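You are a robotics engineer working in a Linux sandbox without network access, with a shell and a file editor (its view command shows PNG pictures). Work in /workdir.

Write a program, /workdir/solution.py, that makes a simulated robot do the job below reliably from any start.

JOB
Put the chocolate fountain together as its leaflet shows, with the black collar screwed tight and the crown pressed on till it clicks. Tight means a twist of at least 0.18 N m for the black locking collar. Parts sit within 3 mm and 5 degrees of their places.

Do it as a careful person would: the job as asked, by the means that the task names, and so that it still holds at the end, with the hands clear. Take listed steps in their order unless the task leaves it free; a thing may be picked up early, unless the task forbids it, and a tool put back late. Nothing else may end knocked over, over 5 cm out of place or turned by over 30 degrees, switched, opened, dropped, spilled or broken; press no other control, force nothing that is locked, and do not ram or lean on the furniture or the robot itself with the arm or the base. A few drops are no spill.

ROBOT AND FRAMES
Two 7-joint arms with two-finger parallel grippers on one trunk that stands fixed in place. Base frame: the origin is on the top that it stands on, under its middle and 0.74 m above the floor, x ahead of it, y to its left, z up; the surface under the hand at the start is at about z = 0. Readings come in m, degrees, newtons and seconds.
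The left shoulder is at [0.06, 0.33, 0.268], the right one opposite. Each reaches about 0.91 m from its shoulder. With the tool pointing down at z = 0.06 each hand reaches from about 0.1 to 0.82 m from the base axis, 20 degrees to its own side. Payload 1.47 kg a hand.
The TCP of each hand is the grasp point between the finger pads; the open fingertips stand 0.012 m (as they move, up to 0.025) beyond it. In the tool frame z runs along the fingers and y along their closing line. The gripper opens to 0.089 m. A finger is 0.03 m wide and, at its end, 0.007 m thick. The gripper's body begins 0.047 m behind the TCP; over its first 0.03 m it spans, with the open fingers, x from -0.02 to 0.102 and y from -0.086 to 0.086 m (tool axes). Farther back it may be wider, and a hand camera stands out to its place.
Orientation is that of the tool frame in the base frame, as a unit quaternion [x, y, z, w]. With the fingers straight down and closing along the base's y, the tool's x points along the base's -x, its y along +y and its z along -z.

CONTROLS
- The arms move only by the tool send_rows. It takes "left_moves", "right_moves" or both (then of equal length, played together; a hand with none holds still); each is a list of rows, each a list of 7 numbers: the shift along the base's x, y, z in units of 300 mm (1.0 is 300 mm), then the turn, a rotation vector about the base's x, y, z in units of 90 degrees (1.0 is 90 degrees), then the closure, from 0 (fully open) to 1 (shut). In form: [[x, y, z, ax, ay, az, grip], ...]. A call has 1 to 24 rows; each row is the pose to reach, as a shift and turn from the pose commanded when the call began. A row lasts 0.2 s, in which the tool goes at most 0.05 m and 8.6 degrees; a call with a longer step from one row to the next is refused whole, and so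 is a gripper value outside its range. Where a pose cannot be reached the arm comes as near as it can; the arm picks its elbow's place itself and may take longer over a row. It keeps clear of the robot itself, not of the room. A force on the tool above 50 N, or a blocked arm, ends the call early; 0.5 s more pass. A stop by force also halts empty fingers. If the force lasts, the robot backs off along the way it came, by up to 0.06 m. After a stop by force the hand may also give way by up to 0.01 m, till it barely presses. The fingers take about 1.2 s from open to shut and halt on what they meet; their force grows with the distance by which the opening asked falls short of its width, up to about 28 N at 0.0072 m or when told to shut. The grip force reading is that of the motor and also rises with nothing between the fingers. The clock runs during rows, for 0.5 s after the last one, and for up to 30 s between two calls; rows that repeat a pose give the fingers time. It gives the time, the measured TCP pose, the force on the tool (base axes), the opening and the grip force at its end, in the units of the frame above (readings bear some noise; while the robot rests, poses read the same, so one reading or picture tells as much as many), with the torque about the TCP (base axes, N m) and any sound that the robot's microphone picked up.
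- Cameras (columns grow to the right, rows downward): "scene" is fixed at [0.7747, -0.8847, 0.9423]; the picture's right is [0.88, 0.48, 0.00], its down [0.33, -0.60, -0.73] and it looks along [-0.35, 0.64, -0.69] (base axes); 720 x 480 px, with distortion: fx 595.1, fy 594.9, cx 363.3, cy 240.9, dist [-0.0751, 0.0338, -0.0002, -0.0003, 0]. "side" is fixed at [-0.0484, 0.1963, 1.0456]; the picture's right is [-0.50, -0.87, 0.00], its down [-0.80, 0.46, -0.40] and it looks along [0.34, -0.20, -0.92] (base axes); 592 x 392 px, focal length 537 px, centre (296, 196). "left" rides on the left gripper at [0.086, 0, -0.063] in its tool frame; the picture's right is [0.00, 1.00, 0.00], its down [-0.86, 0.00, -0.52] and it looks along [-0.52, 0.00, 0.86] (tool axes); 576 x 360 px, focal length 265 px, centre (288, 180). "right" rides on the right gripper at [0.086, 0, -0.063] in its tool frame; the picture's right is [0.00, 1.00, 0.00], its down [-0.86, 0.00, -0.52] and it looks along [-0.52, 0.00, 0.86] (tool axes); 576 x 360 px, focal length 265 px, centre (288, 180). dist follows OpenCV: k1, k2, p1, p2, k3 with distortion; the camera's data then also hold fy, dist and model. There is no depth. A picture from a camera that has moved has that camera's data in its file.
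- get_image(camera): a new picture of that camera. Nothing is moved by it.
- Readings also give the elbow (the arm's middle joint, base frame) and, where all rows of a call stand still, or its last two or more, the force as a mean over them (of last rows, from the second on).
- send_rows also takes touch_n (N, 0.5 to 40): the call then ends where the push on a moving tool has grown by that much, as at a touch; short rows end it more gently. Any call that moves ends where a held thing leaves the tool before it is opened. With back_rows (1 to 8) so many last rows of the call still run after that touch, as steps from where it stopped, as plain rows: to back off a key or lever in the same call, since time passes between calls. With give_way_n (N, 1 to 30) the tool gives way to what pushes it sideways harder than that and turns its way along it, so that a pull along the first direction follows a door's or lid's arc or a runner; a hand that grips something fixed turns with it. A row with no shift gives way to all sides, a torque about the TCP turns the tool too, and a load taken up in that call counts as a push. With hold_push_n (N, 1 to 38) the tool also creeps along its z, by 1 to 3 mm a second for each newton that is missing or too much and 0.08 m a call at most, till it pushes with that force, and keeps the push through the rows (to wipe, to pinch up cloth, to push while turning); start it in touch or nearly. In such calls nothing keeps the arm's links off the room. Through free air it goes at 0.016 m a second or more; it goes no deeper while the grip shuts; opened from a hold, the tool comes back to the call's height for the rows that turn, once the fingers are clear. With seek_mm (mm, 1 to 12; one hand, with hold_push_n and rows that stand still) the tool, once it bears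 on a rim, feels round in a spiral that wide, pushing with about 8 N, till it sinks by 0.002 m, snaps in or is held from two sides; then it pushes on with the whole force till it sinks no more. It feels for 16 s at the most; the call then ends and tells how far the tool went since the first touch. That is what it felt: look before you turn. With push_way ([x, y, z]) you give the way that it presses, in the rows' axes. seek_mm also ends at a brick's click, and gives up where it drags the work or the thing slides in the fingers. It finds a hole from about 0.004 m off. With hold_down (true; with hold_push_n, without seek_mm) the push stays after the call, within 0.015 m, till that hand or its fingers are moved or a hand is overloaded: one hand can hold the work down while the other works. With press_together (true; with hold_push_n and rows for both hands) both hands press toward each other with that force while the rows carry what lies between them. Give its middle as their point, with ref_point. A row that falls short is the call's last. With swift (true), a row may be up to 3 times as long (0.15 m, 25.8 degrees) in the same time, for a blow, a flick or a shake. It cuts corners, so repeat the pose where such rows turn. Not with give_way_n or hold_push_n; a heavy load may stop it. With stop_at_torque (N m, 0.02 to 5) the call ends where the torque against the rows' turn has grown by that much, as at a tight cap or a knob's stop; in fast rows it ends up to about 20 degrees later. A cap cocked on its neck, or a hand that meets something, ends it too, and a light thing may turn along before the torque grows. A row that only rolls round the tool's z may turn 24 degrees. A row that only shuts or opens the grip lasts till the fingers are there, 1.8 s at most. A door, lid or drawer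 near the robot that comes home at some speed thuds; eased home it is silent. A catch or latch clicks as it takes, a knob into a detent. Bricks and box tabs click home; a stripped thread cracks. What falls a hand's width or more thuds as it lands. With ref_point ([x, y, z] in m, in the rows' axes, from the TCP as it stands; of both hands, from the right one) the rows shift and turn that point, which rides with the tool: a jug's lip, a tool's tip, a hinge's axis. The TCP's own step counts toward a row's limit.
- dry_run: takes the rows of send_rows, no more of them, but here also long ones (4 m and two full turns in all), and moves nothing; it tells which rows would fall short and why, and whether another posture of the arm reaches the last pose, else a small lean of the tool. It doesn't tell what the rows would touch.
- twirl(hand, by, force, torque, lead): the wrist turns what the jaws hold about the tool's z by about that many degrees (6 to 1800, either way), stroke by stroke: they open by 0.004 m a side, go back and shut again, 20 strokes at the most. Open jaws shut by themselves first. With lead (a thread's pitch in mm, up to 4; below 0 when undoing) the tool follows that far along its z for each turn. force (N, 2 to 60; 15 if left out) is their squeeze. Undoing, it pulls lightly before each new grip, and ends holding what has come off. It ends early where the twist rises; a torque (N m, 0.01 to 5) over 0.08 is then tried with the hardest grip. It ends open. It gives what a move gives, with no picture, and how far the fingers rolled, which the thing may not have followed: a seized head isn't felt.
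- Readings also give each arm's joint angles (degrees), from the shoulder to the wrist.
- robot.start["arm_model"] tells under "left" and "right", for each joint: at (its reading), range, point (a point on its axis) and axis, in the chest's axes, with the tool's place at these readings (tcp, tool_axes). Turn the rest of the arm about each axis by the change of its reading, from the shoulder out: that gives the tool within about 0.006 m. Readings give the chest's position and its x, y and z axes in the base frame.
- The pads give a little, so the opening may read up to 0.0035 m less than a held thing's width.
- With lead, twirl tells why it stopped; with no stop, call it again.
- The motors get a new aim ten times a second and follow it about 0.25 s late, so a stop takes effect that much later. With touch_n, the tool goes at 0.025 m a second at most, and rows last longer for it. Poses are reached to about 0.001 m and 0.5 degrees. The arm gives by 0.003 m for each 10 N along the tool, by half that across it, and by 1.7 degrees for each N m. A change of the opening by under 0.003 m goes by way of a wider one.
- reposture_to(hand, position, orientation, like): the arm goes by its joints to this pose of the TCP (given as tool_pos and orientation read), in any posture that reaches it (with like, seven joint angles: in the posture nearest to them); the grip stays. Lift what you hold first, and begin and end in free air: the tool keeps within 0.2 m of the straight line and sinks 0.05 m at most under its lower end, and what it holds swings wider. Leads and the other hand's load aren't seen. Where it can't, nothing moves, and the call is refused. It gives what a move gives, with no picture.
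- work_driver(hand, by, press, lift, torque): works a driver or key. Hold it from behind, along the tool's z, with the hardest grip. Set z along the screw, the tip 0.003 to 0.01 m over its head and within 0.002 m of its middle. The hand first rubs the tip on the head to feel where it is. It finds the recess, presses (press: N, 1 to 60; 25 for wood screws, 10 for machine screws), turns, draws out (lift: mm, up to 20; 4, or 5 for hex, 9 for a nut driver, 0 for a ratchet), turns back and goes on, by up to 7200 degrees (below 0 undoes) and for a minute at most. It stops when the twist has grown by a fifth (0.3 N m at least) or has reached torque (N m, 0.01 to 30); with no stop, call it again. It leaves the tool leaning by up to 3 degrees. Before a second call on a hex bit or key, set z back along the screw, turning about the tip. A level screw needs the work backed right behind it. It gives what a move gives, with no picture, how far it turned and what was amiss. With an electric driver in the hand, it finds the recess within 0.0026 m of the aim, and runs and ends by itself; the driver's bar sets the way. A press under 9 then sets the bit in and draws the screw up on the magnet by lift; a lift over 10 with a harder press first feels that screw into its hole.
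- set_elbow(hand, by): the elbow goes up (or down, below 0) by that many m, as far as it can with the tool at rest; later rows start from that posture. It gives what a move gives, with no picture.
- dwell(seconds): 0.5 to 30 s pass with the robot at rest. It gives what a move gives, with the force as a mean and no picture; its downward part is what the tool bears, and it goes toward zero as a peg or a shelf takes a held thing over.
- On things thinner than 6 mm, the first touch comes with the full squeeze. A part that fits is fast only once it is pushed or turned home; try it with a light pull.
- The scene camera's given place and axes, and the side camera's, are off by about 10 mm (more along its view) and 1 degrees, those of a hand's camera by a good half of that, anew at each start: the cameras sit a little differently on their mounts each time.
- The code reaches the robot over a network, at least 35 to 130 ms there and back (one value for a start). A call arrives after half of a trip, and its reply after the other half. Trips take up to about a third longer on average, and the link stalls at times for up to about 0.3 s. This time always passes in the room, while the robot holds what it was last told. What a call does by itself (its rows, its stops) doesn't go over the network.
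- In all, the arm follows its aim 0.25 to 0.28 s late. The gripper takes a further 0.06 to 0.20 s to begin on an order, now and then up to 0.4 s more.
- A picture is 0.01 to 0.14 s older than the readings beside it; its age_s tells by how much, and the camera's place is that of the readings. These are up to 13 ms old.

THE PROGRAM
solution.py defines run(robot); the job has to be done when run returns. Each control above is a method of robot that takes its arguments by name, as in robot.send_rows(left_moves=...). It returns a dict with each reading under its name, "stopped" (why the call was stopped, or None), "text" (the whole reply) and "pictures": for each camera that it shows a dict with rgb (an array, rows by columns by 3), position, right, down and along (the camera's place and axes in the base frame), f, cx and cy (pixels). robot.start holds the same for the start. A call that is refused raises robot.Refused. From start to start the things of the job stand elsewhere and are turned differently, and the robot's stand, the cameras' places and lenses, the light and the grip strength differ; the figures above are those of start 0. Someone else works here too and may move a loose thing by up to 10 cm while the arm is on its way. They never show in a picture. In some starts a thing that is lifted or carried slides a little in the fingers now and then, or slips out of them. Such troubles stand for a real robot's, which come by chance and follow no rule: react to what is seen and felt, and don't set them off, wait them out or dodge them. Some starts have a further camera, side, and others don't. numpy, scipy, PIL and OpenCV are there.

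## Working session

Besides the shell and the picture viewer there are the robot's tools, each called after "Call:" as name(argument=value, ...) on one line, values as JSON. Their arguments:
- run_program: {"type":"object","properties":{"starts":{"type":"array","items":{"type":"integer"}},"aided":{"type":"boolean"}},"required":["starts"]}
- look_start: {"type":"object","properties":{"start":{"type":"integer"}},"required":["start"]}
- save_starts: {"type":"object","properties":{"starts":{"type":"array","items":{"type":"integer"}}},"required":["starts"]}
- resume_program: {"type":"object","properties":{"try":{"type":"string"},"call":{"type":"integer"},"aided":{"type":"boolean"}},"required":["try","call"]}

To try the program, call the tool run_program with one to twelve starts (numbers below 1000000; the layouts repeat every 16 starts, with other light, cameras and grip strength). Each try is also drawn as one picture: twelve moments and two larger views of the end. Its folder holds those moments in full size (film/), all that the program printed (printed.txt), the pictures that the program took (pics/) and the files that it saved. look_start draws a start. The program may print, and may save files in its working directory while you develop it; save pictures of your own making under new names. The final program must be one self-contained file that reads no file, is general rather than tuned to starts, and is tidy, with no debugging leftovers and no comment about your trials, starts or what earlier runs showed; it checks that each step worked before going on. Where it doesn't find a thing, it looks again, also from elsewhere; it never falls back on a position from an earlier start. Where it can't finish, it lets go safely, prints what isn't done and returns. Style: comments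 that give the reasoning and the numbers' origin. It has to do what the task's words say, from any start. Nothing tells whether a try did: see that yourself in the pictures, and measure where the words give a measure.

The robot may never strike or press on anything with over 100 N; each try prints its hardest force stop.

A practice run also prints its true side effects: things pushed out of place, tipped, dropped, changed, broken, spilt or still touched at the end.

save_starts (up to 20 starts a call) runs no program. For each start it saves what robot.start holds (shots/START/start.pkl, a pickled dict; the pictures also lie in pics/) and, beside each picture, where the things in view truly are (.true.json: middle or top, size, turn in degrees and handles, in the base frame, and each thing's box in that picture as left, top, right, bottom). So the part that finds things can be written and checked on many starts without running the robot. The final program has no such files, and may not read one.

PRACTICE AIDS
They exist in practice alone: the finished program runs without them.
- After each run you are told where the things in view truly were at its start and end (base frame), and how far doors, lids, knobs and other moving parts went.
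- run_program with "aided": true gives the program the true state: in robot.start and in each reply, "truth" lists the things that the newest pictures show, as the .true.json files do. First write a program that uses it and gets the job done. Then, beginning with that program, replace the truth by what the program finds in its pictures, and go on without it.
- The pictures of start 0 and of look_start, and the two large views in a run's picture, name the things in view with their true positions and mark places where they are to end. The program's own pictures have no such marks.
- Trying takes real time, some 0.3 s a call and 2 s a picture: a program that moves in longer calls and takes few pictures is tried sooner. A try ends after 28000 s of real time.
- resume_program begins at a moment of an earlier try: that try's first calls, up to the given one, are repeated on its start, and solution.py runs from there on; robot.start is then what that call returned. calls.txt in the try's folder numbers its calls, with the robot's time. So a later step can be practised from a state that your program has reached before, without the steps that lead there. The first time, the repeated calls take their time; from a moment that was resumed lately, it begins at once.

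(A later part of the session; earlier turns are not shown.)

```bash
cd /workdir; cat src/d_vision.py src/e_room.py
```

```text
# --------------------------------------------------------------------------------------- seeing

# Colours as (log red/green, log blue/green, mean log level): their middles and spreads under the
# room's lights. Steel mirrors what is round it, so it spreads the most.
COLOURS = {"teal": ((-0.44, 0.07, 4.5), (0.08, 0.06, 0.5)), "red": ((1.15, -0.08, 4.25), (0.22, 0.09, 0.4)),
           "steel": ((-0.01, -0.03, 4.85), (0.07, 0.055, 0.5)), "cream": ((0.03, -0.11, 4.95), (0.05, 0.05, 0.4)),
           "black": ((0.04, -0.03, 2.7), (0.08, 0.08, 0.4)), "dark": ((0.36, -0.12, 3.0), (0.18, 0.11, 0.36)),
           "brown": ((0.5, -0.22, 3.95), (0.11, 0.11, 0.35))}
# Pieces of a finger's outline (mm; across, outward from the pad, beyond the tip).
FINGER_EDGES = (((-15.5, 0.4, -28), (-15.5, 0.4, -5)), ((-11, 0.75, 0), (11, 0.75, 0)),
                ((14.5, 3, -1.1), (14.5, 7, -1.1)), ((15, 7.3, -11), (15, 7.3, -3)))
# A hand camera's stated pose is steady to 0.15 mm and 0.04 degrees, its mount off by 6 mm and 0.6.
VIEW_NOISE = np.array([0.00015] * 3 + [0.0007] * 3)
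MOUNT_ERROR = np.array([0.006] * 3 + [0.01] * 3)
# A part's match is 0.45 to 0.85 where it is; look-alikes reach 0.48.
LIKELY, CERTAIN = 0.42, 0.54
# The ways a part may be off, as columns of shift (m) and tilt (radians) about its middle.
ANY_WAY = np.diag([0.004] * 3 + [0.15] * 3)
ANY_SHIFT, LEVEL_SHIFT = ANY_WAY[:, :3], ANY_WAY[:, :2]


class View:
    """A hand camera's picture. mounts[hand] is where that camera truly sits, from its stated pose."""

    def __init__(self, picture, hand, gap, robot_balls, mounts):
        self.rgb, self.hand, self.gap, self.mounts = picture["rgb"], hand, gap, mounts
        u, _, vt = np.linalg.svd(np.stack([picture["right"], picture["down"], picture["along"]], 1))
        self.stated = Pose(picture["position"], u @ vt)
        self.tool = self.stated * CAMERA_MOUNT.inverse()
        # The stated centre counts from the picture's corner, OpenCV from the first pixel's middle.
        self.focal, self.centre = picture["f"], np.array([picture["cx"], picture["cy"]]) - 0.5
        self.robot_balls = robot_balls
        # Dividing by the brightness round about lifts the dark parts' edges, which are sharp but faint.
        smooth = cv2.GaussianBlur(np.float32(self.rgb), (0, 0), 0.6)
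        light = np.sqrt(cv2.GaussianBlur(smooth.mean(2), (0, 0), 4) / 64 + 0.08)[..., None]
        self.slopes = [cv2.Sobel(smooth, -1, 1 - k, k, scale=1 / 8) / light for k in (0, 1)]
        red, green, blue = np.moveaxis(np.log(cv2.GaussianBlur(smooth, (0, 0), 0.8) + 10), -1, 0)
        self.tints = np.stack([red - green, blue - green, (red + green + blue) / 3], -1)
        self.refresh()

    def refresh(self):
        """Take up the newest calibration, and note how far each pixel sees before it meets the robot."""
        self.eye = self.stated * self.mounts[self.hand]
        rays, centres = unit(self.rays(4)), self.eye.to_local(self.robot_balls[:, :3])
        along = np.float32(rays) @ np.float32(centres.T)
        meets = along > np.sqrt(np.abs((centres ** 2).sum(1) - self.robot_balls[:, 3] ** 2))
        self.free = np.float32(np.where(meets, along, 9).min(-1) * rays[..., 2]).repeat(4, 0).repeat(4, 1)
        tip, inner = fingertip(self.gap), self.gap / 2
        for side, (thick, end) in itertools.product((1, -1), ((0.008, tip), (0.011, tip - 0.011), (0.03, tip - 0.05))):
            box = itertools.product((-0.017, 0.017), side * np.array([inner - 0.0004, inner + thick + 0.001]),
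                                    (end + 0.001, -0.047))
            corners = self.project(self.tool.to_world(list(box)))[0]
            cv2.fillConvexPoly(self.free, cv2.convexHull(np.int32(np.round(corners))), 0)
        self.free[[0, 1, -2, -1]] = self.free[:, [0, 1, -2, -1]] = 0

    def project(self, points):
        local = self.eye.to_local(points)
        depth = local[..., 2]
        return local[..., :2] / np.maximum(depth, 0.01)[..., None] * self.focal + self.centre, depth

    def rays(self, every):
        """The rays through the middles of squares of so many pixels, in the camera's frame."""
        row, column = np.indices(np.array(self.rgb.shape[:2]) // every) * every + (every - 1) / 2
        return np.dstack([column - self.centre[0], row - self.centre[1], 0 * row + self.focal])

    def table_spots(self):
        """For each pixel, x and y of the spot where it looks at z = 0."""
        rays = self.rays(1) @ self.eye.R.T
        return self.eye.p[:2] + rays[..., :2] * self.eye.p[2] / np.maximum(-rays[..., 2:], 1e-3)

    def pixels_of(self, points):
        """Rows and columns of these points, and which of them are in view."""
        pixels, depth = self.project(points)
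        column, row = np.moveaxis(np.int32(np.clip(pixels + 0.5, 0, np.array(self.free.shape[::-1]) - 1)), -1, 0)
        return (row, column), (self.free[row, column] > depth) & (depth > 0.02)

    def sees(self, points, others=()):
        """Which points are in view; others are (name, pose) of parts that may hide them."""
        seen = self.pixels_of(points)[1]
        for name, pose in others:
            seen[seen] = ~SHAPES[name].hides(pose.to_local(points[seen]), pose.to_local(self.eye.p))
        return seen

    def likeness(self, pixels, colour):
        """How like this colour the pixels are, 0 to 1; it halves at 2.5 times the colour's spread."""
        middle, spread = np.float32(COLOURS[colour])
        return 1 / (1 + (((self.tints[pixels] - middle) / (2.5 * spread)) ** 2).sum(-1) ** 2)

    def contrast(self, pixels, normals):
        """The change of colour per pixel across edges with these normals, less half that along them."""
        gx, gy = (cv2.remap(s, np.float32(pixels), None, cv2.INTER_LINEAR) for s in self.slopes)
        nx, ny = np.float32(normals.T)[:, :, None, None]
        across, along = gx * nx + gy * ny, gy * nx - gx * ny
        return np.maximum(np.sqrt((across ** 2).sum(-1)) - 0.5 * np.sqrt((along ** 2).sum(-1)), 0)


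class Trace:
    """Edges of a model as one view should show them."""
    FAINT = 5.0  # contrast at which an edge counts half; grain and soft shadows stay under it

    def __init__(self, view, points, tangents, trust):
        self.view, self.points, self.trust = view, points, trust
        self.pixels, self.depth = view.project(points)
        ahead = view.project(points + 1e-4 * tangents)[0] - self.pixels + 1e-12
        self.normals = unit(ahead)[:, ::-1] * [1, -1]

    @classmethod
    def of_part(cls, view, name, pose, others=(), every=2.0):
        """One point for so many pixels of edge."""
        shape, eye = SHAPES[name], pose.to_local(view.eye.p)
        points, tangents, trust = shape.edges(eye, every * np.linalg.norm(eye - shape.middle) / view.focal)
        points, tangents = pose.to_world(points), tangents @ pose.R.T
        keep = view.sees(points, others)
        trace = cls(view, points[keep], tangents[keep], trust[keep])
        trace.index = shape.last_index[keep]  # DEV
        return trace

    @classmethod
    def of_fingers(cls, view):
        """The straight edges of the open fingers' outline."""
        tip, inner = fingertip(view.gap), view.gap / 2
        points, tangents = [], []
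        for side, (a, b) in itertools.product((1, -1), FINGER_EDGES):
            a, b = ((np.array(end) / 1000 + [0, inner, tip]) * [1, side, 1] for end in (a, b))
            points += list(np.linspace(a, b, 10))
            tangents += [unit(b - a)] * 10
        return cls(view, view.tool.to_world(points), np.array(tangents) @ view.tool.R.T, np.ones(len(points)))

    def support(self, shifts):
        """For each shift of the model, the trust of the points that then lie on an edge."""
        if not len(self.points):
            return np.zeros(len(shifts))
        contrasts = (self.view.contrast(self.view.project(self.points[:, None] + some)[0], self.normals)
                     for some in np.split(shifts, range(300, len(shifts), 300)))
        return np.concatenate([self.trust @ (c / (c + self.FAINT)) for c in contrasts])

    def misses(self, reach):
        """How far (pixels, along the normal) the best edge within reach lies, and its strength (0 to 1)."""
        steps = np.arange(-reach - 0.5, reach + 0.6, 0.5)
        contrast = self.view.contrast(self.pixels[:, None] + steps[:, None] * self.normals[:, None], self.normals)
        before, here, after = contrast[:, :-2], contrast[:, 1:-1], contrast[:, 2:]
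        strength = np.where((here > before) & (here >= after), here / (here + self.FAINT), 0)
        best = np.arange(len(here)), np.argmax(strength ** 2 * np.exp(-(steps[1:-1] / reach) ** 2), 1)
        vertex = (after - before)[best] / (4 * (2 * here - before - after)[best] + 1e-6)
        return steps[1:-1][best[1]] + np.clip(vertex, -0.25, 0.25), strength[best]

    def rates(self):
        """Pixels along the normal for each m that a point moves, in base axes."""
        slant = ((self.pixels - self.view.centre) * self.normals).sum(1, keepdims=True)
        return np.hstack([self.normals * self.view.focal, -slant]) / self.depth[:, None] @ self.view.eye.R.T


def grid(reach, step, heights=(0.0,)):
    """Level shifts within a disc, at each of the heights."""
    line = np.arange(-int(reach / step), int(reach / step) + 1) * step
    return np.array([s for s in itertools.product(line, line, heights) if np.hypot(s[0], s[1]) <= reach + 1e-9])


def agreement(views, name, pose, others=(), shifts=np.zeros((1, 3)), every=2.0):
    """For each shift of a part, the share of its edges that the pictures bear out."""
    traces = [Trace.of_part(view, name, pose, others, every) for view in views]
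    # The added trust keeps a few lucky points of a part that is barely in view from counting.
    return sum(t.support(shifts) for t in traces) / (sum(t.trust.sum() for t in traces) + 16 / every)


def match(views, name, pose, others=()):
    """How well the pictures show this part at this pose, by its edges and its colour, 0 to 1."""
    if name == "tower":  # its flanks mirror the table, so its colour tells little
        return 0.9 * agreement(views, name, pose, others)[0]
    body = pose.to_world(SHAPES[name].body)
    likeness = np.concatenate([view.likeness(view.pixels_of(body)[0], SHAPES[name].colour)[view.sees(body, others)]
                               for view in views])
    return agreement(views, name, pose, others)[0] * np.sqrt(likeness.sum() / (len(likeness) + 1))


def adjust(views, poses, doubt, others=(), calibrate=False, reaches=(3, 3, 2, 2, 1.5)):
    """Least squares of the parts' poses (a dict by name) on the views' edges; returns the new poses.

    With calibrate, the cameras' mounts are fitted too, held by the edges of the open fingers.
    """
    poses, free = dict(poses), doubt.shape[1]
    ends = np.cumsum([0] + [free] * len(poses) + [6] * (len(HANDS) + len(views)))
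    columns = {key: slice(a, b) for key, a, b in zip([*poses, *HANDS, *views], ends, ends[1:])}
    so_far = np.zeros(ends[-1])
    for reach in reaches:
        normal, pull = np.eye(ends[-1]), -so_far.copy()
        for view, name in itertools.product(views, list(poses) + ["fingers"] * calibrate):
            if name == "fingers":
                trace = Trace.of_fingers(view)
            else:
                trace = Trace.of_part(view, name, poses[name],
                                      list(others) + [item for item in poses.items() if item[0] != name])
            if not len(trace.points):
                continue
            miss, strength = trace.misses(reach)
            rates, rows = trace.rates(), np.zeros((len(miss), ends[-1]))
            by_eye = -np.hstack([rates @ view.eye.R, np.cross(trace.points - view.eye.p, rates) @ view.eye.R])
            rows[:, columns[view.hand]] = by_eye * MOUNT_ERROR * calibrate
            if name != "fingers":
                lever = trace.points - poses[name].to_world(SHAPES[name].middle)
                rows[:, columns[name]] = np.hstack([rates, np.cross(lever, rates)]) @ doubt
                rows[:, columns[view]] = by_eye * VIEW_NOISE
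            weight = trace.trust * strength ** 2 / (1 + (2.5 * miss / reach) ** 2)
            normal += rows.T @ (rows * weight[:, None])
            pull += rows.T @ (weight * miss)
        step = np.linalg.solve(normal, pull)
        for name, pose in poses.items():
            so_far[columns[name]] += step[columns[name]]
            change = doubt @ step[columns[name]]
            poses[name] = pose.turned(turn(change[3:]), pose.to_world(SHAPES[name].middle)).moved(change[:3])
        if calibrate:
            for hand in HANDS:
                change = step[columns[hand]] * MOUNT_ERROR
                views[0].mounts[hand] *= Pose(change[:3], turn(change[3:]))
            for view in views:
                view.refresh()
    return poses


def fit(views, name, guesses, shifts, doubt, others=()):
    """The pose that suits the pictures best: the best of these guesses and shifts, then adjusted."""
    scores = np.array([agreement(views, name, guess, others, shifts, every=4.0) for guess in guesses])
    best, shift = np.unravel_index(scores.argmax(), scores.shape)
    return adjust(views, {name: guesses[best].moved(shifts[shift])}, doubt, others, reaches=(4, 3, 2, 2, 1.5))[name]


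def find_fingers(views):
    """Set the mount of these views' camera roughly, by where its open fingers show."""
    shifts = grid(0.013, 0.0007, np.arange(-0.012, 0.0121, 0.0015))
    support = sum(Trace.of_fingers(view).support(shifts @ view.eye.R.T) for view in views)
    views[0].mounts[views[0].hand] *= Pose(-shifts[support.argmax()])
    for view in views:
        view.refresh()
    adjust(views, {}, LEVEL_SHIFT, calibrate=True)


class ColourMap:
    """Where the views show a colour, in slices over the ground (a grid of points).

    Pixels that look past the ground, at the robot's feet or at the masked clouds of points don't count.
    """
    CELL, SLICE = 0.004, 0.008

    def __init__(self, views, colour, ground, masked=()):
        self.views, self.colour, self.ground, self.slices = views, colour, ground, {}
        self.masks = []
        for view in views:
            spots = view.table_spots()
            mask = np.uint8(((spots > ground[3, 3, :2]) & (spots < ground[-4, -4, :2])).all(-1))
            for cloud in list(masked) + FLANGES:
                pixels, depth = view.project(cloud)
                if depth.max() > 0.02:
                    hull = cv2.convexHull(np.int32(pixels[depth > 0.02]))
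                    cv2.polylines(cv2.fillConvexPoly(mask, hull, 0), [hull], True, 0, 5)
            self.masks.append(mask)

    @classmethod
    def area(cls, low, high):
        """Points at z = 0 that fill a rectangle."""
        x, y = np.meshgrid(*(np.arange(a, b, cls.CELL) for a, b in zip(low, high)), indexing="ij")
        return np.stack([x, y, 0 * x], -1)

    def at(self, height):
        level = int(round(height / self.SLICE))
        if level not in self.slices:
            total, count = 0.0, 0.4  # a point that only one view sees counts less
            for view, mask in zip(self.views, self.masks):
                pixels, seen = view.pixels_of(self.ground + UP * level * self.SLICE)
                seen = seen * mask[pixels]
                total, count = total + seen * view.likeness(pixels, self.colour), count + seen
            self.slices[level] = np.float32(total / count)
        return self.slices[level]

    def places(self, name, attitudes, count):
        """The poses, among these attitudes all over the ground, at which a part covers most of the colour."""
        shape = SHAPES[name]
        scores = np.array([sum(cv2.warpAffine(self.at(z), np.array([[1, 0, -y / self.CELL], [0, 1, -x / self.CELL]]),
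                                              self.ground.shape[1::-1])
                               for x, y, z in attitude.to_world(shape.body)) for attitude in attitudes])
        for _ in range(count):
            k, *cell = np.unravel_index(scores.argmax(), scores.shape)
            if scores.max() < 0.2 * len(shape.body):
                return
            place = self.ground[tuple(cell)]
            yield attitudes[k].moved(place)
            scores[:, np.linalg.norm((self.ground - place)[..., :2], axis=-1) < 0.025] = 0


def find_board(views):
    """The board's middle: where a rectangle of its size holds the most teal."""
    ground = ColourMap.area((0.0, -0.7), (0.75, 0.7))
    teal = ColourMap(views, "teal", ground).at(BOARD_TOP)
    held = ndimage.uniform_filter(np.minimum(teal, 0.5), np.int32(2 * BOARD_HALF / ColourMap.CELL))
    if held.max() < 0.2:
        raise Trouble("the teal board is not in sight")
    return ground[np.unravel_index(held.argmax(), held.shape)][:2]


def best_views(views, name, pose, others, count, nearest=0.0):
    """The views that show the most of this part from close by, but not closer than nearest."""
    body = pose.to_world(SHAPES[name].body[::3])

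    def worth(view):
        away = np.linalg.norm(view.eye.p - body.mean(0))
        return view.sees(body, others).sum() / (away + 3 * max(nearest - away, 0))
    return sorted(views, key=worth, reverse=True)[:count]


def edge_places(views, name, room, count):
    """The upright poses all over the table that the edges in the pictures bear out best, in tiles of 8 cm."""
    found, tile = [], grid(0.057, 0.002)
    tile = tile[np.abs(tile).max(1) <= 0.04]
    for middle in room.ground()[10::20, 10::20].reshape(-1, 3):
        places = (middle + tile)[room.is_open(middle + tile, SHAPES[name].radius)]
        if len(places):
            places[:, 2] = room.floor(places)
            near = best_views(views, name, Pose(middle), (), 3, nearest=0.3)
            scores = agreement(near, name, Pose(middle), (), places - middle, every=8.0)
            found.append((scores.max(), Pose(places[scores.argmax()])))
    for _, pose in sorted(found, key=lambda item: -item[0])[:count]:
        yield pose


def variants(name, guess):
    """A guess at a loose part's pose, and the poses like it that fitting alone would not reach."""
    middle = guess.to_world(SHAPES[name].middle)
    if guess.axis[2] ** 2 < 0.5:  # it lies: it may point a little aside, or the other way
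        return [guess.turned(rot_z(float(way + end)), middle) for way in (0, -4, 4, -8, 8) for end in (0, 180)]
    # It stands: on the table or on the board, and a low part may lean on the board's edge or a neighbour.
    level = guess.turned(swing(guess.axis, UP * np.sign(guess.axis[2])), middle)
    leans = [turn(rot_z(float(way))[0] * 0.25) for way in range(0, 360, 60) if SHAPES[name].height < 0.032]
    return ([guess] + [level.moved(UP * rise) for rise in (0, -BOARD_TOP, BOARD_TOP)]
            + [level.turned(lean, middle).moved(UP * rise) for lean in leans for rise in (-0.004, 0.004)])


def search(views, name, attitudes, room):
    """Where a part may rest on the table in one of these attitudes: (match, pose), the best first."""
    shape, others, found = SHAPES[name], room.without(name), []
    # The known parts are masked, but a small one could have fallen into the basin or onto the base.
    masked = [pose.to_world(SHAPES[other].cover[:, :3]) for other, pose in others
              if other not in ("base", "basin") or shape.colour in ("steel", "cream")]
    places = list(ColourMap(views, shape.colour, room.ground(), masked + [room.leaflet()]).places(name, attitudes, 5))
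    for guess in itertools.chain(places, edge_places(views, name, room, 3) if name == "tower" else ()):
        if any(SHAPES[other].distance(pose.to_local(guess.to_world(shape.body))).min() < -0.012 for other, pose in others):
            continue
        near = best_views(views, name, guess, others, 3)
        pose = fit(near, name, variants(name, guess), grid(0.01 + shape.height / 12, 0.002), ANY_WAY, others)
        found.append((match(views, name, pose, others), pose))
        if found[-1][0] > CERTAIN:
            break
    return sorted(found, key=lambda item: -item[0])


# ------------------------------------------------------------------------------------- the room

BOARD_HALF, BOARD_TOP = np.array([0.165, 0.4]), 0.009
# From the board's middle: the fridge stands 0.5 m to the left, the leaflet's foot 0.17 m ahead.
FRIDGE_SIDE, LEAFLET_FOOT = 0.5, 0.17
TABLE_LOW, TABLE_HIGH = np.array([-0.42, -0.425]), np.array([0.37, 0.425])
# The camera mast between the arms, and the arms' feet, as capsules (from, to, radius).
STAND = [((0, 0, -0.05), (0, 0, 0.03), 0.052), ((0.02, 0, 0.07), (-0.09, 0, 0.07), 0.037),
         ((-0.01, 0, 0.07), (-0.2, 0, 0.8), 0.028)]
FEET = [((0.06, y, -0.05), (0.06, y, top), radius) for y in (-0.33, 0.33) for top, radius in ((0.22, 0.052), (-0.02, 0.072))]
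FIXED_BALLS = balls([(np.multiply(a, 1000), np.multiply(b, 1000), 1000 * r - 5) for a, b, r in STAND + FEET[::2]])
FLANGES = [rot_z(np.arange(0.0, 360, 20)) @ [radius, 0, 0.005] + [x, y, 0]
           for x, y, radius in ((0.06, -0.33, 0.068), (0.06, 0.33, 0.068), (0, 0, 0.05))]
LINK_PADDING = 0.012  # the links' shells are known less well than the hand


def capsule_distance(points, capsules):
    distances = []
    for a, b, radius in capsules:
        way = np.subtract(b, a)
        along = np.clip((points - a) @ way / (way @ way), 0, 1)
        distances.append(np.linalg.norm(points - a - along[..., None] * way, axis=-1) - radius)
    return np.min(distances, 0)


def box_distance(beyond):
    """Signed distance from a box, given how far points lie beyond each pair of its faces."""
    return np.linalg.norm(np.maximum(beyond, 0), axis=-1) + np.minimum(beyond.max(-1), 0)


class Room:
    """The board's middle and the poses of the parts that are not in a hand."""

    def __init__(self, board):
        self.board, self.parts = np.array(board, float), {}
        self.unknown = 0.0  # up to this height things may stand that have not been found

    def floor(self, points):
        """Height of the board or the table under these points."""
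        return BOARD_TOP * (np.abs(points[..., :2] - self.board) < BOARD_HALF).all(-1)

    def is_open(self, points, margin):
        """Which points lie this far inside the table's free area, before the leaflet and clear of the robot."""
        low, high = self.board + TABLE_LOW + margin, self.board + [LEAFLET_FOOT + margin, TABLE_HIGH[1]] - margin
        return (((points[..., :2] > low) & (points[..., :2] < high)).all(-1)
                & (capsule_distance(points * [1, 1, 0], STAND + FEET) > margin - 0.005))

    def without(self, *names):
        return [(name, pose) for name, pose in self.parts.items() if name not in names]

    def ground(self):
        """Points all over the table on which a part could rest, the fountain's top included."""
        ground = ColourMap.area(self.board + TABLE_LOW, self.board + TABLE_HIGH)
        ground[..., 2] = self.floor(ground)
        for name, reach, height in (("base", 0.06, 0.073), ("basin", 0.08, 0.003)):
            if name in self.parts:
                pose = self.parts[name]
                ground[np.linalg.norm((ground - pose.p)[..., :2], axis=-1) < reach, 2] = pose.p[2] + height
        return ground

    def leaflet(self):
        """Points over the leaflet's face."""
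        return np.array([[*self.board + [LEAFLET_FOOT + 0.405 * z, y], z]
                         for y in np.linspace(-0.23, 0.23, 9) for z in np.linspace(0, 0.27, 6)])

    def distances(self, points, skip=()):
        """From each point to each obstacle in turn (first axis)."""
        x, y, z = np.moveaxis(points - [*self.board, 0], -1, 0)
        board = box_distance(np.stack([np.abs(x) - BOARD_HALF[0], np.abs(y) - BOARD_HALF[1], z - BOARD_TOP], -1))
        # The leaflet leans back by 22 degrees; it is 0.42 wide, 0.265 high and up to 0.03 off the middle.
        leaflet = box_distance(np.stack([0.375 * z - 0.927 * (x - LEAFLET_FOOT), np.abs(y) - 0.24, z - 0.27], -1))
        found = [np.minimum(z - self.unknown, board), FRIDGE_SIDE - y, leaflet, capsule_distance(points, STAND),
                 np.minimum(0.42 - x, points[..., 0] + 0.2)]  # cupboards ahead, chairs behind
        return found + [BULKS[name].distance(pose.to_local(points)) for name, pose in self.without(*skip)]
```

```bash
cd /workdir; cat src/f_moves.py src/g_scout.py
```

```text
# --------------------------------------------------------------------------------------- moving

# An option's tools are the pose that matters and then the way out from it; its load is the hand as balls.
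Option = collections.namedtuple("Option", "cost tools load")
# A plan has the number of its option, the posture at its first pose, and that at its last.
Plan = collections.namedtuple("Plan", "cost option posture entry")
# Postures that hold an idle arm high and out of the way, the left one clear of the fridge.
PARKED = {"left": np.array([22.0, -5, 5, 50, 0, 75, 0]), "right": np.array([-25.0, -20, 0, 70, 0, 90, 0])}
STILL = (np.zeros(3), np.zeros(3))


class Link:
    """The robot's controls, with the newest readings kept, and the number of clicks heard."""

    def __init__(self, robot):
        self.robot, self.reply, self.clicks = robot, robot.start, 0

    def call(self, control, **arguments):
        try:
            reply = getattr(self.robot, control)(**arguments)
        except self.robot.Refused as refusal:
            raise Refusal("%s was refused: %s" % (control, refusal)) from None
        if "left_tool_pos" in reply:
            self.reply = reply
        self.clicks += "click" in reply.get("text", "").lower()
        if "left the tool" in (reply.get("stopped") or ""):
            raise Trouble("the part slipped out of the fingers")
        return reply


def with_part(hand, name, in_hand):
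    """The balls of a hand and those of the part in it, in the tool frame."""
    cover = BULKS[name].cover
    return np.vstack([hand, np.c_[in_hand.to_world(cover[:, :3]), cover[:, 3]]])


class Arm:
    """One arm: its readings, what it holds, and moves that keep clear of the room."""
    TRAVEL_MARGIN, CARRY_MARGIN = 0.02, 0.015

    def __init__(self, link, hand, room):
        self.link, self.hand, self.room, self.other = link, hand, room, None
        self.closure, self.held, self.in_hand = 0.0, None, None
        self.biases = []

    def reading(self, name):
        return np.array(self.link.reply[self.hand + "_" + name])

    @property
    def q(self):
        return self.reading("joint angles")

    @property
    def gap(self):
        return float(self.reading("finger_gap"))

    @property
    def read_tool(self):
        return Pose(self.reading("tool_pos"), Rotation.from_quat(self.reading("orientation")).as_matrix())

    @property
    def tool(self):
        """The tool's pose as the camera's data give it; the plain reading is off by a steady mm."""
        bias = np.mean(self.biases, 0) if self.biases else np.zeros(6)
        return Pose(self.read_tool.p + bias[:3], turn(bias[3:]) @ self.read_tool.R)

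    def load(self):
        """The hand and what it holds, as balls in the tool frame."""
        return with_part(hand_balls(self.gap), self.held, self.in_hand) if self.held else hand_balls(self.gap)

    def link_balls(self):
        return np.c_[arm_centres(self.hand, self.q), LINK_RADII]

    def all_balls(self):
        load = self.load()
        return np.vstack([self.link_balls(), np.c_[self.tool.to_world(load[:, :3]), load[:, 3]]])

    # ------------------------------------------------------------------------------- clearance

    def from_other(self, centres, radii):
        """The least distance of these balls from the other arm, less the 2 cm that the robot keeps itself."""
        other, centres = np.float32(self.other.all_balls()), np.float32(centres)
        other = other[other[:, 3] > 0.01]  # the fingers' small balls lie within those 2 cm of larger ones
        squared = (centres ** 2).sum(-1)[..., None] + (other[:, :3] ** 2).sum(1) - 2 * centres @ other[:, :3].T
        return ((np.sqrt(np.abs(squared)) - other[:, 3]).min(-1) - radii).min(-1) - 0.03

    def load_clearance(self, p, R, load, skip=()):
        """For tool poses (any leading shape), the room that the load has to each obstacle (first axis)."""
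        centres = p[..., None, :] + load[:, :3] @ np.swapaxes(R, -1, -2)
        distances = self.room.distances(centres, skip) + [capsule_distance(centres, FEET)]
        return np.array([(d - load[:, 3]).min(-1) for d in distances] + [self.from_other(centres, load[:, 3])])

    def link_clearance(self, q):
        """The same for the links, at postures q."""
        centres, radii = arm_centres(self.hand, q), LINK_RADII + LINK_PADDING
        feet = np.where(LINK_OF_BALL > 2, capsule_distance(centres, FEET), 1)
        distances = [(d - radii).min(-1) for d in self.room.distances(centres) + [feet]]
        near, far = LINK_OF_BALL <= 1, LINK_OF_BALL == 5
        ends = np.concatenate([centres[..., far, :], forward(self.hand, q)[0][..., None, :]], -2)
        own = np.linalg.norm(ends[..., None, :] - centres[..., None, near, :], axis=-1).min((-1, -2)) - 0.11
        return np.array(distances + [own, self.from_other(centres, radii)])

    def clearance(self, q, load):
        """Both together; and a held part must stay over the table, in case it slips."""
        p, R = forward(self.hand, q)
        rows = [self.link_clearance(q), self.load_clearance(p, R, load)]
        if self.held:
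            middle = (p + R @ self.in_hand.to_world(SHAPES[self.held].middle))[:, :2] - self.room.board
            rows.append([np.minimum(middle - TABLE_LOW, TABLE_HIGH - middle).min(1) - 0.02])
        return np.concatenate(rows)

    def hand_room(self, option, skip=()):
        """The least room that an option leaves the hand. The fingers may come as near to the floor as they like."""
        p, R = np.array([t.p for t in option.tools]), np.array([t.R for t in option.tools])
        room = self.load_clearance(p, R, option.load, skip).min(1)
        return min(room[0] + 0.02 * (room[0] > 0), room[1:].min())

    # -------------------------------------------------------------------------------- planning

    def free_postures(self, options, skip, effort):
        """Yields batches of (costs, option numbers, postures) that reach the options, the cheapest first.

        The hand need not keep clear of the parts named in skip. A posture costs what effort says,
        and more for being cramped and for nearing a limit or a singularity.
        """
        q, which = postures(self.hand, [option.tools[0] for option in options])
        cost = (np.array([option.cost for option in options], float)[which] + effort(q, which)
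                + 4 * np.maximum(15 - np.minimum(q - JOINT_LOW, JOINT_HIGH - q), 0).sum(1)
                + np.maximum(np.abs(q[:, 2]) - 60, 0) + 3 * np.maximum(25 - np.abs(q[:, 5]), 0))
        hand_room = functools.lru_cache(None)(lambda i: self.hand_room(options[i], skip))
        order = np.argsort(cost)
        for batch in np.split(order, range(800, len(order), 800)):
            room = np.array([hand_room(i) for i in which[batch]])
            batch, room = batch[room > 0], room[room > 0]
            if len(batch):
                link_room = self.link_clearance(q[batch]).min(0)
                total = cost[batch] + 4000 * np.maximum(0.025 - link_room, 0) + 6000 * np.maximum(0.015 - room, 0)
                best = [k for k in np.argsort(total) if link_room[k] > 0]
                if best:
                    yield total[best], which[batch[best]], q[batch[best]]

    def plans(self, options, skip=(), effort=None):
        """Yields Plans, best first; unless told otherwise, the effort is the motion to get there."""
        tries = collections.Counter()
        effort = effort or (lambda q, _: 0.5 * joint_distance(q, self.q))
        for batch in self.free_postures(options, skip, effort) if options else ():
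            for cost, option, q in zip(*batch):
                tries[option] += 1
                way = self.straight_way(q, options[option].tools[1:]) if tries[option] <= 3 else None
                if way is not None:
                    yield Plan(cost, option, q, way[-1])

    def straight_way(self, q, tools):
        """The postures from q straight through these poses, or None if the links cannot go that way."""
        way = np.array([q])
        for tool in tools:
            leg = follow(self.hand, way[-1], tool)
            if leg is None or self.link_clearance(leg[1:]).min() < 0:
                return None
            way = np.vstack([way, leg[1:]])
        return way

    def free_part(self, q, tools):
        """Of a way out from posture q through these poses: as many of them as are free, and the last posture."""
        for count, tool in enumerate(tools):
            way = self.straight_way(q, [tool])
            room = None if way is None else self.clearance(way, self.load())
            if way is None or (room.min(1) < np.minimum(room[:, 0] - 0.003, self.CARRY_MARGIN)).any():
                return tools[:count], q
            q = way[-1]
        return tools, q

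    def route(self, goal):
        """Postures from here to the goal, between which the joints can turn evenly; None if there are none."""
        start, load = self.q, self.load()
        # Where an end lies nearer to an obstacle than the margin, the way must only come no nearer.
        least = np.minimum(self.clearance(np.array([start, goal]), load).min(1) - 0.002, self.TRAVEL_MARGIN)[:, None]

        def advance(a, b):
            """The farthest posture on the way from a to b that is free."""
            way = np.linspace(a, b, int(np.abs(a - b).max() / 2.5) + 2)
            for first in range(1, len(way), 12):
                blocked = (self.clearance(way[first:first + 12], load) < least).any(0)
                if blocked.any():
                    return way[max(first + blocked.argmax() - 2, 0)]
            return b

        # Two trees of free ways grow from the ends toward random postures until they meet.
        trees, chance = ([[start]], [[goal]]), np.random.default_rng(0)
        for attempt in range(300):
            aim = start + (goal - start) * chance.random() + chance.normal(0, min(10 + attempt, 50), 7)
            aim = np.clip(aim, JOINT_LOW + 3, JOINT_HIGH - 3) if attempt else goal
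            met = []
            for tree in trees[::(-1) ** attempt]:
                branch = min(tree, key=lambda way: np.linalg.norm(way[-1] - aim))
                aim = advance(branch[-1], aim)
                met.append(branch + [aim])
                tree += [met[-1]] * bool(np.abs(aim - branch[-1]).max() > 3)
            if np.allclose(met[0][-1], met[1][-1]):
                out, back = met[::(-1) ** attempt]
                stops, route = out[1:] + back[-2::-1], [start]
                while stops:
                    last = max([0] + [i for i, stop in enumerate(stops) if advance(route[-1], stop) is stop])
                    route, stops = route + [stops[last]], stops[last + 1:]
                return route
        return None

    # ----------------------------------------------------------------------------------- going

    def enter(self, plans):
        """Travel to the entry of the first of these plans that a free way leads to, and return it."""
        for plan in itertools.islice(plans, 6):
            route = self.route(plan.entry)
            if route:
                self.travel(route)
                return plan
        raise Trouble("the %s arm finds no free way" % self.hand)

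    def travel(self, route):
        """Go by the joints, in legs of 50 degrees so that the robot keeps to the planned way."""
        for a, b in zip(route, route[1:]):
            for q in np.linspace(a, b, int(np.abs(a - b).max() / 50) + 2)[1:]:
                p, R = forward(self.hand, q)
                try:
                    stopped = self.link.call("reposture_to", hand=self.hand, position=p.tolist(), like=q.tolist(),
                                             orientation=Rotation.from_matrix(R).as_quat().tolist())["stopped"]
                except Refusal:  # the robot may dislike a folded posture, and yet go straight to its pose
                    if not self.free_part(self.q, [Pose(p, R)])[0]:
                        raise
                    stopped = self.move(Pose(p, R))
                if stopped:
                    raise Trouble("the %s arm was stopped on its way: %s" % (self.hand, stopped))

    def park(self):
        goal = np.r_[PARKED[self.hand][:6], np.clip(self.q[6], -150, 150)]
        if np.linalg.norm(arm_centres(self.hand, self.q) - arm_centres(self.hand, goal), axis=1).max() > 0.05:
            self.enter([Plan(0, 0, goal, goal)])

    def rows(self, rows, **options):
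        """Play rows of (shift, rotation vector in radians); returns why they were stopped, if they were."""
        rows = [[*np.asarray(shift) / 0.3, *np.asarray(twist) / (np.pi / 2), self.closure] for shift, twist in rows]
        return self.link.call("send_rows", **{self.hand + "_moves": np.array(rows).tolist()}, **options)["stopped"]

    def move(self, tool, step=0.025, **options):
        """Go straight toward this pose, by at most step and 6 degrees a row, easing in and out."""
        shift, twist = tool.p - self.tool.p, Rotation.from_matrix(tool.R @ self.tool.R.T).as_rotvec()
        count = int(max(np.linalg.norm(shift) / step, np.linalg.norm(twist) / 0.105))
        shares = np.cumsum([0.5] + [1.0] * count + [0.5]) / (count + 1)
        done = 0.0
        for first in range(0, len(shares), 24):
            part = shares[first:first + 24]
            stopped = self.rows([(shift * (s - done), twist * (s - done)) for s in part], **options)
            if stopped:
                return stopped
            done = part[-1]
        return None

    def go(self, tool):
        """Move through free air, where nothing should stop the arm."""
        stopped = self.move(tool)
        if np.linalg.norm(self.tool.p - tool.p) > 0.006:
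            raise Trouble("the %s arm fell short: %s" % (self.hand, stopped))

    def back_off(self):
        """Draw the hand back along its fingers, else up, till it is 2 cm clear of all things."""
        tool, best = self.tool, (-1.0, None)
        for length, way in itertools.product((0.05, 0.08, 0.12), (-tool.axis, UP)):
            line = [tool.moved(way * share * length) for share in np.linspace(0, 1, 9)]
            room = self.load_clearance(np.array([t.p for t in line]), tool.R, self.load())
            if (room.min(1) > np.minimum(room[:, 0], 0.01) - 0.004).all() and follow(self.hand, self.q, line[-1]) is not None:
                best = max(best, (min(room[:, -1].min(), 0.02), line[-1]), key=lambda found: found[0])
        self.move(best[1] or tool.moved(-tool.axis * 0.05))

    def set_gap(self, gap):
        self.closure = float(np.clip(1 - gap / FULL_GAP, 0, 1))
        self.rows([STILL] * 2)


# ----------------------------------------------------------------------------- finding the parts

# Large parts first: once found, they mask the pictures for the smaller ones of their colour.
SEARCH_ORDER = ("basin", "large tier", "medium tier", "small tier", "tower", "auger", "ring", "crown", "collar")
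# Three views from 0.42 m cover the right arm's side of the table; the left arm's are their mirror images.
SURVEY = np.array([(0.42, -0.28, 0), (0.12, -0.2, 0), (0.33, 0.03, 0)])
TALLEST = 0.17  # the tower standing on the board, and 1 cm


def attitudes_of(name, fallen):
    """The attitudes in which a part is laid out, or else the others in which it can come to rest."""
    shape = SHAPES[name]
    if name in ("tower", "auger"):  # the tower lies with its narrow end 4 degrees down
        lying = [shape.resting(94 if name == "tower" else 90, heading) for heading in range(0, 360, 15)]
        return lying if fallen != (name == "tower") else [Pose()]
    if not fallen:
        return [Pose()]
    return [shape.resting(180, 0)] + [shape.resting(90, heading) for heading in range(0, 360, 30)]


def viewpoints(target, distance, elevation, unlike, load):
    """Options to see the target from about this elevation, and from another side than the eyes in unlike."""
    chance = np.random.default_rng(len(unlike))
    heading, side, lean, across, upward = chance.uniform((0, -25, -70, -0.3, -0.3), (360, 25, 60, 0.3, 0.05), (900, 5)).T
    axes = rot_z(heading + 90) @ rot_y(side) @ rot_z(-90.0) @ rot_y(180 - lean)
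    # The target may lie off the picture's middle (across, upward), but not down among the fingers.
    sights = (axes @ CAMERA_MOUNT.R @ unit(np.c_[across, upward, np.ones(900)])[..., None])[..., 0]
    costs = 4 * np.abs(np.degrees(np.arcsin(-sights[:, 2])) - elevation) + 60 * np.hypot(across, upward)
    for eye in unlike:
        costs += 4 * np.maximum(55 - np.degrees(np.arccos(np.clip(sights @ unit(target - eye), -1, 1))), 0)
    line = target - sights[:, None] * np.linspace(0.04, distance, 12)[:, None]
    costs += 200 * (capsule_distance(line, STAND + FEET).min(1) < 0.015)
    places = target - sights * distance - axes @ CAMERA_MOUNT.p
    return [Option(costs[i], [Pose(places[i], axes[i])], load) for i in np.argsort(costs)[:350]]


class Scout:
    """Finds the parts with the hand cameras, and keeps their poses in the room."""

    def __init__(self, arms, room):
        self.arms, self.room = arms, room
        self.mounts = {hand: Pose() for hand in HANDS}
        self.seen = collections.defaultdict(list)  # for each part, the views that showed it where it is
        self.last_place = {}

    def picture(self, arm):
        time.sleep(0.3)  # a picture is up to 0.14 s old, and the arm has only just come to rest
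        picture = arm.link.call("get_image", camera=arm.hand)["pictures"][arm.hand]
        view = View(picture, arm.hand, arm.gap, np.vstack([arm.link_balls(), arm.other.all_balls(), FIXED_BALLS]), self.mounts)
        arm.biases.append(np.r_[view.tool.p - arm.read_tool.p,
                                Rotation.from_matrix(view.tool.R @ arm.read_tool.R.T).as_rotvec()])
        return view

    def look(self, arm, target, distance, elevation, unlike=()):
        """A view of the target from another side than the views in unlike."""
        arm.other.park()
        arm.enter(arm.plans(viewpoints(target, distance, elevation, [view.eye.p for view in unlike], arm.load())))
        return self.picture(arm)

    def arm_for(self, target):
        return self.arms["left" if target[1] > 0 else "right"]

    def survey(self):
        """Look over the table, calibrate both cameras, and find the board and all parts."""
        room, views = self.room, []
        room.unknown = TALLEST
        for hand in ("left", "right"):
            views += [self.look(self.arms[hand], target * MIRROR[hand], 0.42, 80) for target in SURVEY]
            find_fingers(views[-len(SURVEY):])
        room.board = find_board(views)
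        base = next(ColourMap(views, "brown", room.ground(), [room.leaflet()]).places("base", [Pose()], 1), None)
        if base is None:
            raise Trouble("the fountain's base is not in sight")
        # The base, seen from three sides, tells how each camera sits on its mount.
        base = Pose([*base.p[:2], BOARD_TOP])
        for hand in ("right", "left"):
            for _ in range(3):
                earlier = [view for view in views[2 * len(SURVEY):] if view.hand == hand]
                views.append(self.look(self.arms[hand], base.p + UP * 0.08, 0.26, 50, earlier))
            own = [view for view in views if view.hand == hand]
            base = fit(own, "base", [base], grid(0.016, 0.002), LEVEL_SHIFT)
            base = adjust(own, {"base": base}, LEVEL_SHIFT, calibrate=True, reaches=(8, 6, 4, 3, 2, 2))["base"]
        room.parts["base"], doubtful = base, []
        for name in SEARCH_ORDER:
            found = search(views, name, attitudes_of(name, False), room)
            if found and found[0][0] > LIKELY:
                room.parts[name] = found[0][1]
            if not found or found[0][0] < (LIKELY + CERTAIN) / 2:
                doubtful.append(name)
            if name == "medium tier":
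                self.calibrate(views)
        for name, pose in room.parts.items():
            self.seen[name] = best_views(views, name, pose, room.without(name), 3)
        for name in doubtful:
            with contextlib.suppress(Trouble):  # it is looked for again at its turn, when the table is emptier
                if name not in room.parts or not self.inspect(name):
                    self.find(name)
        room.unknown = 0.0

    def calibrate(self, views):
        """Refine the cameras' mounts on all parts that stand flat on the board: they lie far apart."""
        flat = {name: Pose([*pose.p[:2], BOARD_TOP]) for name, pose in self.room.parts.items()
                if angle_between(pose.axis, UP) < 4 and abs(pose.p[2] - BOARD_TOP) < 0.005}
        self.room.parts.update(adjust(views, flat, LEVEL_SHIFT, calibrate=True, reaches=(4, 3, 2, 2)))

    def forget(self, name, place=None):
        pose = self.room.parts.pop(name, None)
        self.last_place[name] = pose.p if place is None and pose else place
        self.seen[name] = []

    def confirm(self, name, view, hidden_by=()):
        """Whether this view shows the part about where it is thought to be; if so, its pose is refined."""
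        pose, others = self.room.parts[name], self.room.without(name) + list(hidden_by)
        alone = fit([view], name, [pose], grid(0.007, 0.001), ANY_WAY, others)
        if match([view], name, alone, others) < CERTAIN:
            other = fit([view], name, variants(name, pose), grid(0.016, 0.0015), ANY_WAY, others)
            alone = max(alone, other, key=lambda found: match([view], name, found, others))
        score = match([view], name, alone, others)
        if score < LIKELY:
            return False
        # Earlier views tell its depth better than one view does, unless it has moved since.
        views = self.seen[name][-3:] + [view]
        pose = adjust(views, {name: alone}, ANY_WAY, others, reaches=(4, 3, 2, 2, 1.5))[name]
        if match([view], name, pose, others) < score - 0.06:
            views, pose = [view], alone
        self.seen[name], self.room.parts[name] = views, pose
        if angle_between(pose.axis, UP) < 4:  # nearly level on the table or the board means exactly so
            middle = pose.to_world(SHAPES[name].middle)
            for floor in (0.0, BOARD_TOP):
                if abs(pose.p[2] - floor) < 0.003:
                    self.room.parts.update(adjust(views, {name: Pose([*middle[:2], floor])}, LEVEL_SHIFT, others))
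        return True

    def inspect(self, name):
        """Go and see closely whether a part is where it is thought to be; it is forgotten if it is not."""
        middle, views = self.room.parts[name].to_world(SHAPES[name].middle), []
        for elevation in (65, 50):
            distance = max(0.2, self.room.unknown + 0.1)
            views.append(self.look(self.arm_for(middle), middle, distance, elevation, views))
            if self.confirm(name, views[-1]):
                return True
        self.forget(name)
        return False

    def find(self, name, seat=None):
        """Look for a part: round its last place, then all over the table, then all over it from other sides.

        With the pose of its seat, it is also looked for on its way down there.
        """
        room, last, views = self.room, self.last_place.get(name), []
        rounds = [[(self.arms[hand], target * MIRROR[hand], distance, elevation) for hand in HANDS for target in SURVEY]
                  for distance, elevation in ((0.36, 80), (0.36, 55))]
        if last is not None:
            rounds.insert(0, [(self.arm_for(last), last * [1, 1, 0], 0.33, elevation) for elevation in (80, 55)])
        before, room.unknown = room.unknown, max(room.unknown, min(SHAPES[name].height + 0.02, TALLEST))
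        try:
            for looks in rounds:
                for look in looks:
                    views.append(self.look(*look, unlike=views[-1:]))
                found = [item for fallen in (False, True) for item in search(views, name, attitudes_of(name, fallen), room)]
                if seat:
                    near = best_views(views, name, seat, room.without(name), 3)
                    pose = fit(near, name, [seat], grid(0.002, 0.002, np.arange(0, 0.14, 0.002)), ANY_WAY, room.without(name))
                    found.append((match(near, name, pose, room.without(name)), pose))
                for score, pose in sorted(found, key=lambda item: -item[0])[:2]:
                    if score > LIKELY - 0.05:
                        room.parts[name], self.seen[name] = pose, best_views(views, name, pose, room.without(name), 3)
                        if self.inspect(name):
                            return
        finally:
            room.unknown = before
        raise Trouble("the %s is nowhere to be seen" % name)

    def measure_held(self, arm):
        """Measure how the part sits in the fingers. It may have slid along the pads, or turned between them."""
        view, name = self.picture(arm), arm.held
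        pose, others = view.tool * arm.in_hand, self.room.without(name)
        doubt, (x, y, z) = ANY_WAY / 3, view.tool.R.T
        near = adjust([view], {name: pose}, doubt, others, reaches=(5, 4, 3, 2, 2, 1.5))[name]
        if agreement([view], name, near, others)[0] < 0.7:
            pads = view.tool.to_world(UP * (fingertip(arm.gap) - 0.008))
            guesses = [pose.turned(turn(y * np.radians(angle)), pads) for angle in range(-30, 31, 5)]
            far = fit([view], name, guesses, grid(0.012, 0.001)[:, :2] @ [x, z], doubt, others)
            if agreement([view], name, far, others)[0] > agreement([view], name, near, others)[0] + 0.03:
                near = far
        arm.in_hand = view.tool.inverse() * near
        return view
```

```bash
cd /workdir; wc runs/018_start3/log.txt; cut -c1-230 runs/018_start3/log.txt | head -70; cat runs/018_start3/printed.txt | head; cat dev/r2.py dev/r0.py
```

```text
  38  837 4272 runs/018_start3/log.txt
   0    0  survey
  79  145  cpu 47 mounts [(array([-0.7,  2.5, -1.4]), array([ 5.3,  2.9, 14.7])), (array([ 1.3, -3.7, -3.9]), array([ 3.5,  3.7, -7.6]))]
  79  145     base at [385.4   2.1  68.5] tilt 0.0 ERR [ 0.4  0.1 -0.5] dt 0
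  79  145     basin at [430.5 202.2  25.3] tilt 0.0 ERR [ 0.5  0.2 -0.7] dt 0
  79  145     large tier at [ 450.1 -172.7   24.5] tilt 0.0 ERR [ 0.1  0.3 -0.5] dt 0
  79  145     medium tier at [ 444.9 -324.9   24. ] tilt 0.0 ERR [-0.1  1.1  0. ] dt 0
  79  145     small tier at [ 195.5 -189.8   17. ] tilt 10.0 ERR [ 0.5 -0.8 -4. ] dt -0
  79  145     tower at [212.7 -13.7  83.4] tilt 0.3 ERR [ 0.7  0.3 -0.6] dt 0
  79  145     auger at [ 275.2 -107.9   72.4] tilt 0.1 ERR [ 0.2  0.1 -0.6] dt 0
  79  145     ring at [270.3 127.1  18.5] tilt 1.2 ERR [ 0.3  0.1 -0.5] dt 1
  79  145     crown at [203.3 356.3  16.9] tilt 20.8 ERR [ 0.3  1.3 -2.1] dt -1
  79  145     collar at [125.1  75.4   6.6] tilt 1.0 ERR [ 0.1  0.4 -1.4] dt 1
  79  145  mount ring
 105  164    chose right cost 122 lean 0 width 41.8 open 57.8 q [ 55.  23.  11. 122.  -9.  35.  12.] goal [385.4   2.1  84. ] cpu 2
 113  172    confirm ring #12 True m 0.79 views 4 at [270.1 126.9  18.6] tilt 1.2 ERR [ 0.1 -0.1 -0.4] dt 1
 117  176    . 50 send_rows right {'touch_n': 5} p [269.  126.9  41.2] F [ 0.1  0.6 -0.4] T [-3.  0.  0.] gap 58.3   
 119  180    gripped gap 42.0 F [ 0.2 -0.3 -0.4]
 126  190    carried gap 42.0 q [ 42.   3.   4. 123.  -0.  54.  16.] F [ 1.1 -0.3  0.7]
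 126  193    held ring #13 a 0.72 slide [-0.7  0.   0.2] [-0.5  0.8  0. ] at [386.1   2.2 148.4] tilt 0.9 ERR [-0.9 -0.8 -0.6] dt -0
 130  198    . 58 send_rows right {'touch_n': 4} p [386.7   2.6 130.6] F [ 0.1 -0.1  0.2] T [-1.  3.  1.] gap 42.0  stopped in row 9 (right hand): the force on the tool changed by as muc 
 130  198    lowered short 21.4
 138  212    . 59 send_rows right {'hold_push_n': 8, 'seek_mm': 5, 'push_way': [0, 0, -1]} p [386.    2.6 125.3] F [ 0.1 -0.8  0.8] T [ 3. -3. -2.] gap 42.0 {'the right tool went since the first touch': [-0.001, -0.0003, -0.0031]}
 139  215    . 60 send_rows right {'touch_n': 4} p [386.1   2.6 125.5] F [-0.1  0.6  0.8] T [-1. -4. -1.] gap 42.0  stopped in row 2 (right hand): the force on the tool changed by as muc 
 140  220    held ring #14 a 0.79 slide [-1.9 -0.1  1.8] [  0.4 -30.2  -0. ] at [384.4   1.5 147. ] tilt 33.2 ERR [-1.6 -1.5 -3. ] dt 9
 147  228    . 64 send_rows right {'touch_n': 4} p [376.7  -3.4 130.3] F [ 0.5  0.2 -0.4] T [-2.  5.  0.] gap 42.0  stopped in row 9 (right hand): the force on the tool changed by as muc 
 147  228    lowered short 22.1
 158  252    . 65 send_rows right {'hold_push_n': 8, 'seek_mm': 5, 'push_way': [0, 0, -1]} p [373.2  -6.1 112.5] F [-0.3  1.2 -0.4] T [ 2.  0. -1.] gap 42.0 {'the right tool went since the first touch': [-0.0027, -0.0029, 0.0002]}
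 159  256    . 66 send_rows right {'touch_n': 4} p [373.   -6.1 112.4] F [-1.3  0.1  0.4] T [-8.  2. -3.] gap 42.0  stopped in row 2 (right hand): the force on the tool changed by as muc 
 160  261    held ring #15 a 0.71 slide [-0.5 -0.1 -0.3] [  0. -34.   0.] at [382.   -0.5 150.3] tilt 3.9 ERR [-0.  -0.5 -0.7] dt -1
 165  268    . 70 send_rows right {'touch_n': 4} p [375.3  -4.3 128.1] F [-0.3  0.  -0.1] T [ 0.  3. -2.] gap 42.0  stopped in row 9 (right hand): the force on the tool changed by as muc 
 165  268    lowered short 23.3
 177  296    . 71 send_rows right {'hold_push_n': 8, 'seek_mm': 5, 'push_way': [0, 0, -1]} p [374.2  -4.6 120.1] F [-0.9  0.5  0.5] T [-3. -3.  5.] gap 41.7 {'the right tool went since the first touch': [-0.0011, -0.0006, -0.0044]
 178  299    . 72 send_rows right {'touch_n': 4} p [374.3  -4.6 120.3] F [-0.1  0.   0.6] T [-2. -2. -1.] gap 41.7  stopped in row 2 (right hand): the force on the tool changed by as muc 
 179  301    recover
 180  302      TROUBLE in carry the right arm finds no free way
 180  302      TROUBLE in recover the right arm finds no free way
 180  302    TROUBLE in mount the right arm finds no free way
 180  302  END calls 74 pics 16 cpu 54
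While fitting the ring: the ring does not go down.
Not done, as the right arm finds no free way: ring, basin, collar, auger, tower, large tier, medium tier, small tier, crown.
# r2.py run cols k shot[:name[:box]]...   draws shots with the model at the believed pose
exec(open('/workdir/dev/r0.py').read())
D=shots(sys.argv[1]);I=[];k=float(sys.argv[3])
for a in sys.argv[4:]:
    a=a.split(':');v=view(D[int(a[0])]);P=dict(v.parts)
    if v.held: P[v.held]=v.tool*v.in_hand
    tr=[Trace.of_part(v,n,P[n],[it for it in P.items() if it[0]!=n],every=5) for n in (a[1].split(',') if len(a)>1 and a[1] else []) if n in P]
    im=draw(v,tr,box=(576,360),k=int(k),gam=.8) if k>1 else draw(v,tr,k=1,gam=.8)
    im=np.ascontiguousarray(im[::-1,::-1]);cv2.putText(im,a[0],(4,14),0,.5,(0,255,255),1);I.append(im)
sheet(I,int(sys.argv[2]))
# load the shots of a whole run
exec(open('/workdir/dev/d1.py').read().replace("'abcde'","'abcdefgh'"))
def shots(run):
    D=pickle.load(open(glob.glob(f'/workdir/runs/{run}/shots.pkl')[0],'rb'));return D
def view(d,mounts=None):
    st=Pose(*d['stated']);m=mounts or {h:Pose(*p) for h,p in d['mounts'].items()}
    v=View(dict(rgb=cv2.imdecode(d['png'],1),position=st.p,right=st.R[:,0],down=st.R[:,1],along=st.R[:,2],f=d['f'],cx=d['c'][0]+.5,cy=d['c'][1]+.5),d['hand'],d['gap'],np.float64(d['balls']),m)
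    v.truth=d['truth'];v.parts={n:Pose(*p) for n,p in d['parts'].items()};v.board=d['board'];v.held=d['held'];v.in_hand=Pose(*d['in_hand']) if d['held'] else None;v.number=0
    return v
def room_of(v):
    r=Room(v.board);r.parts=dict(v.parts);return r
```

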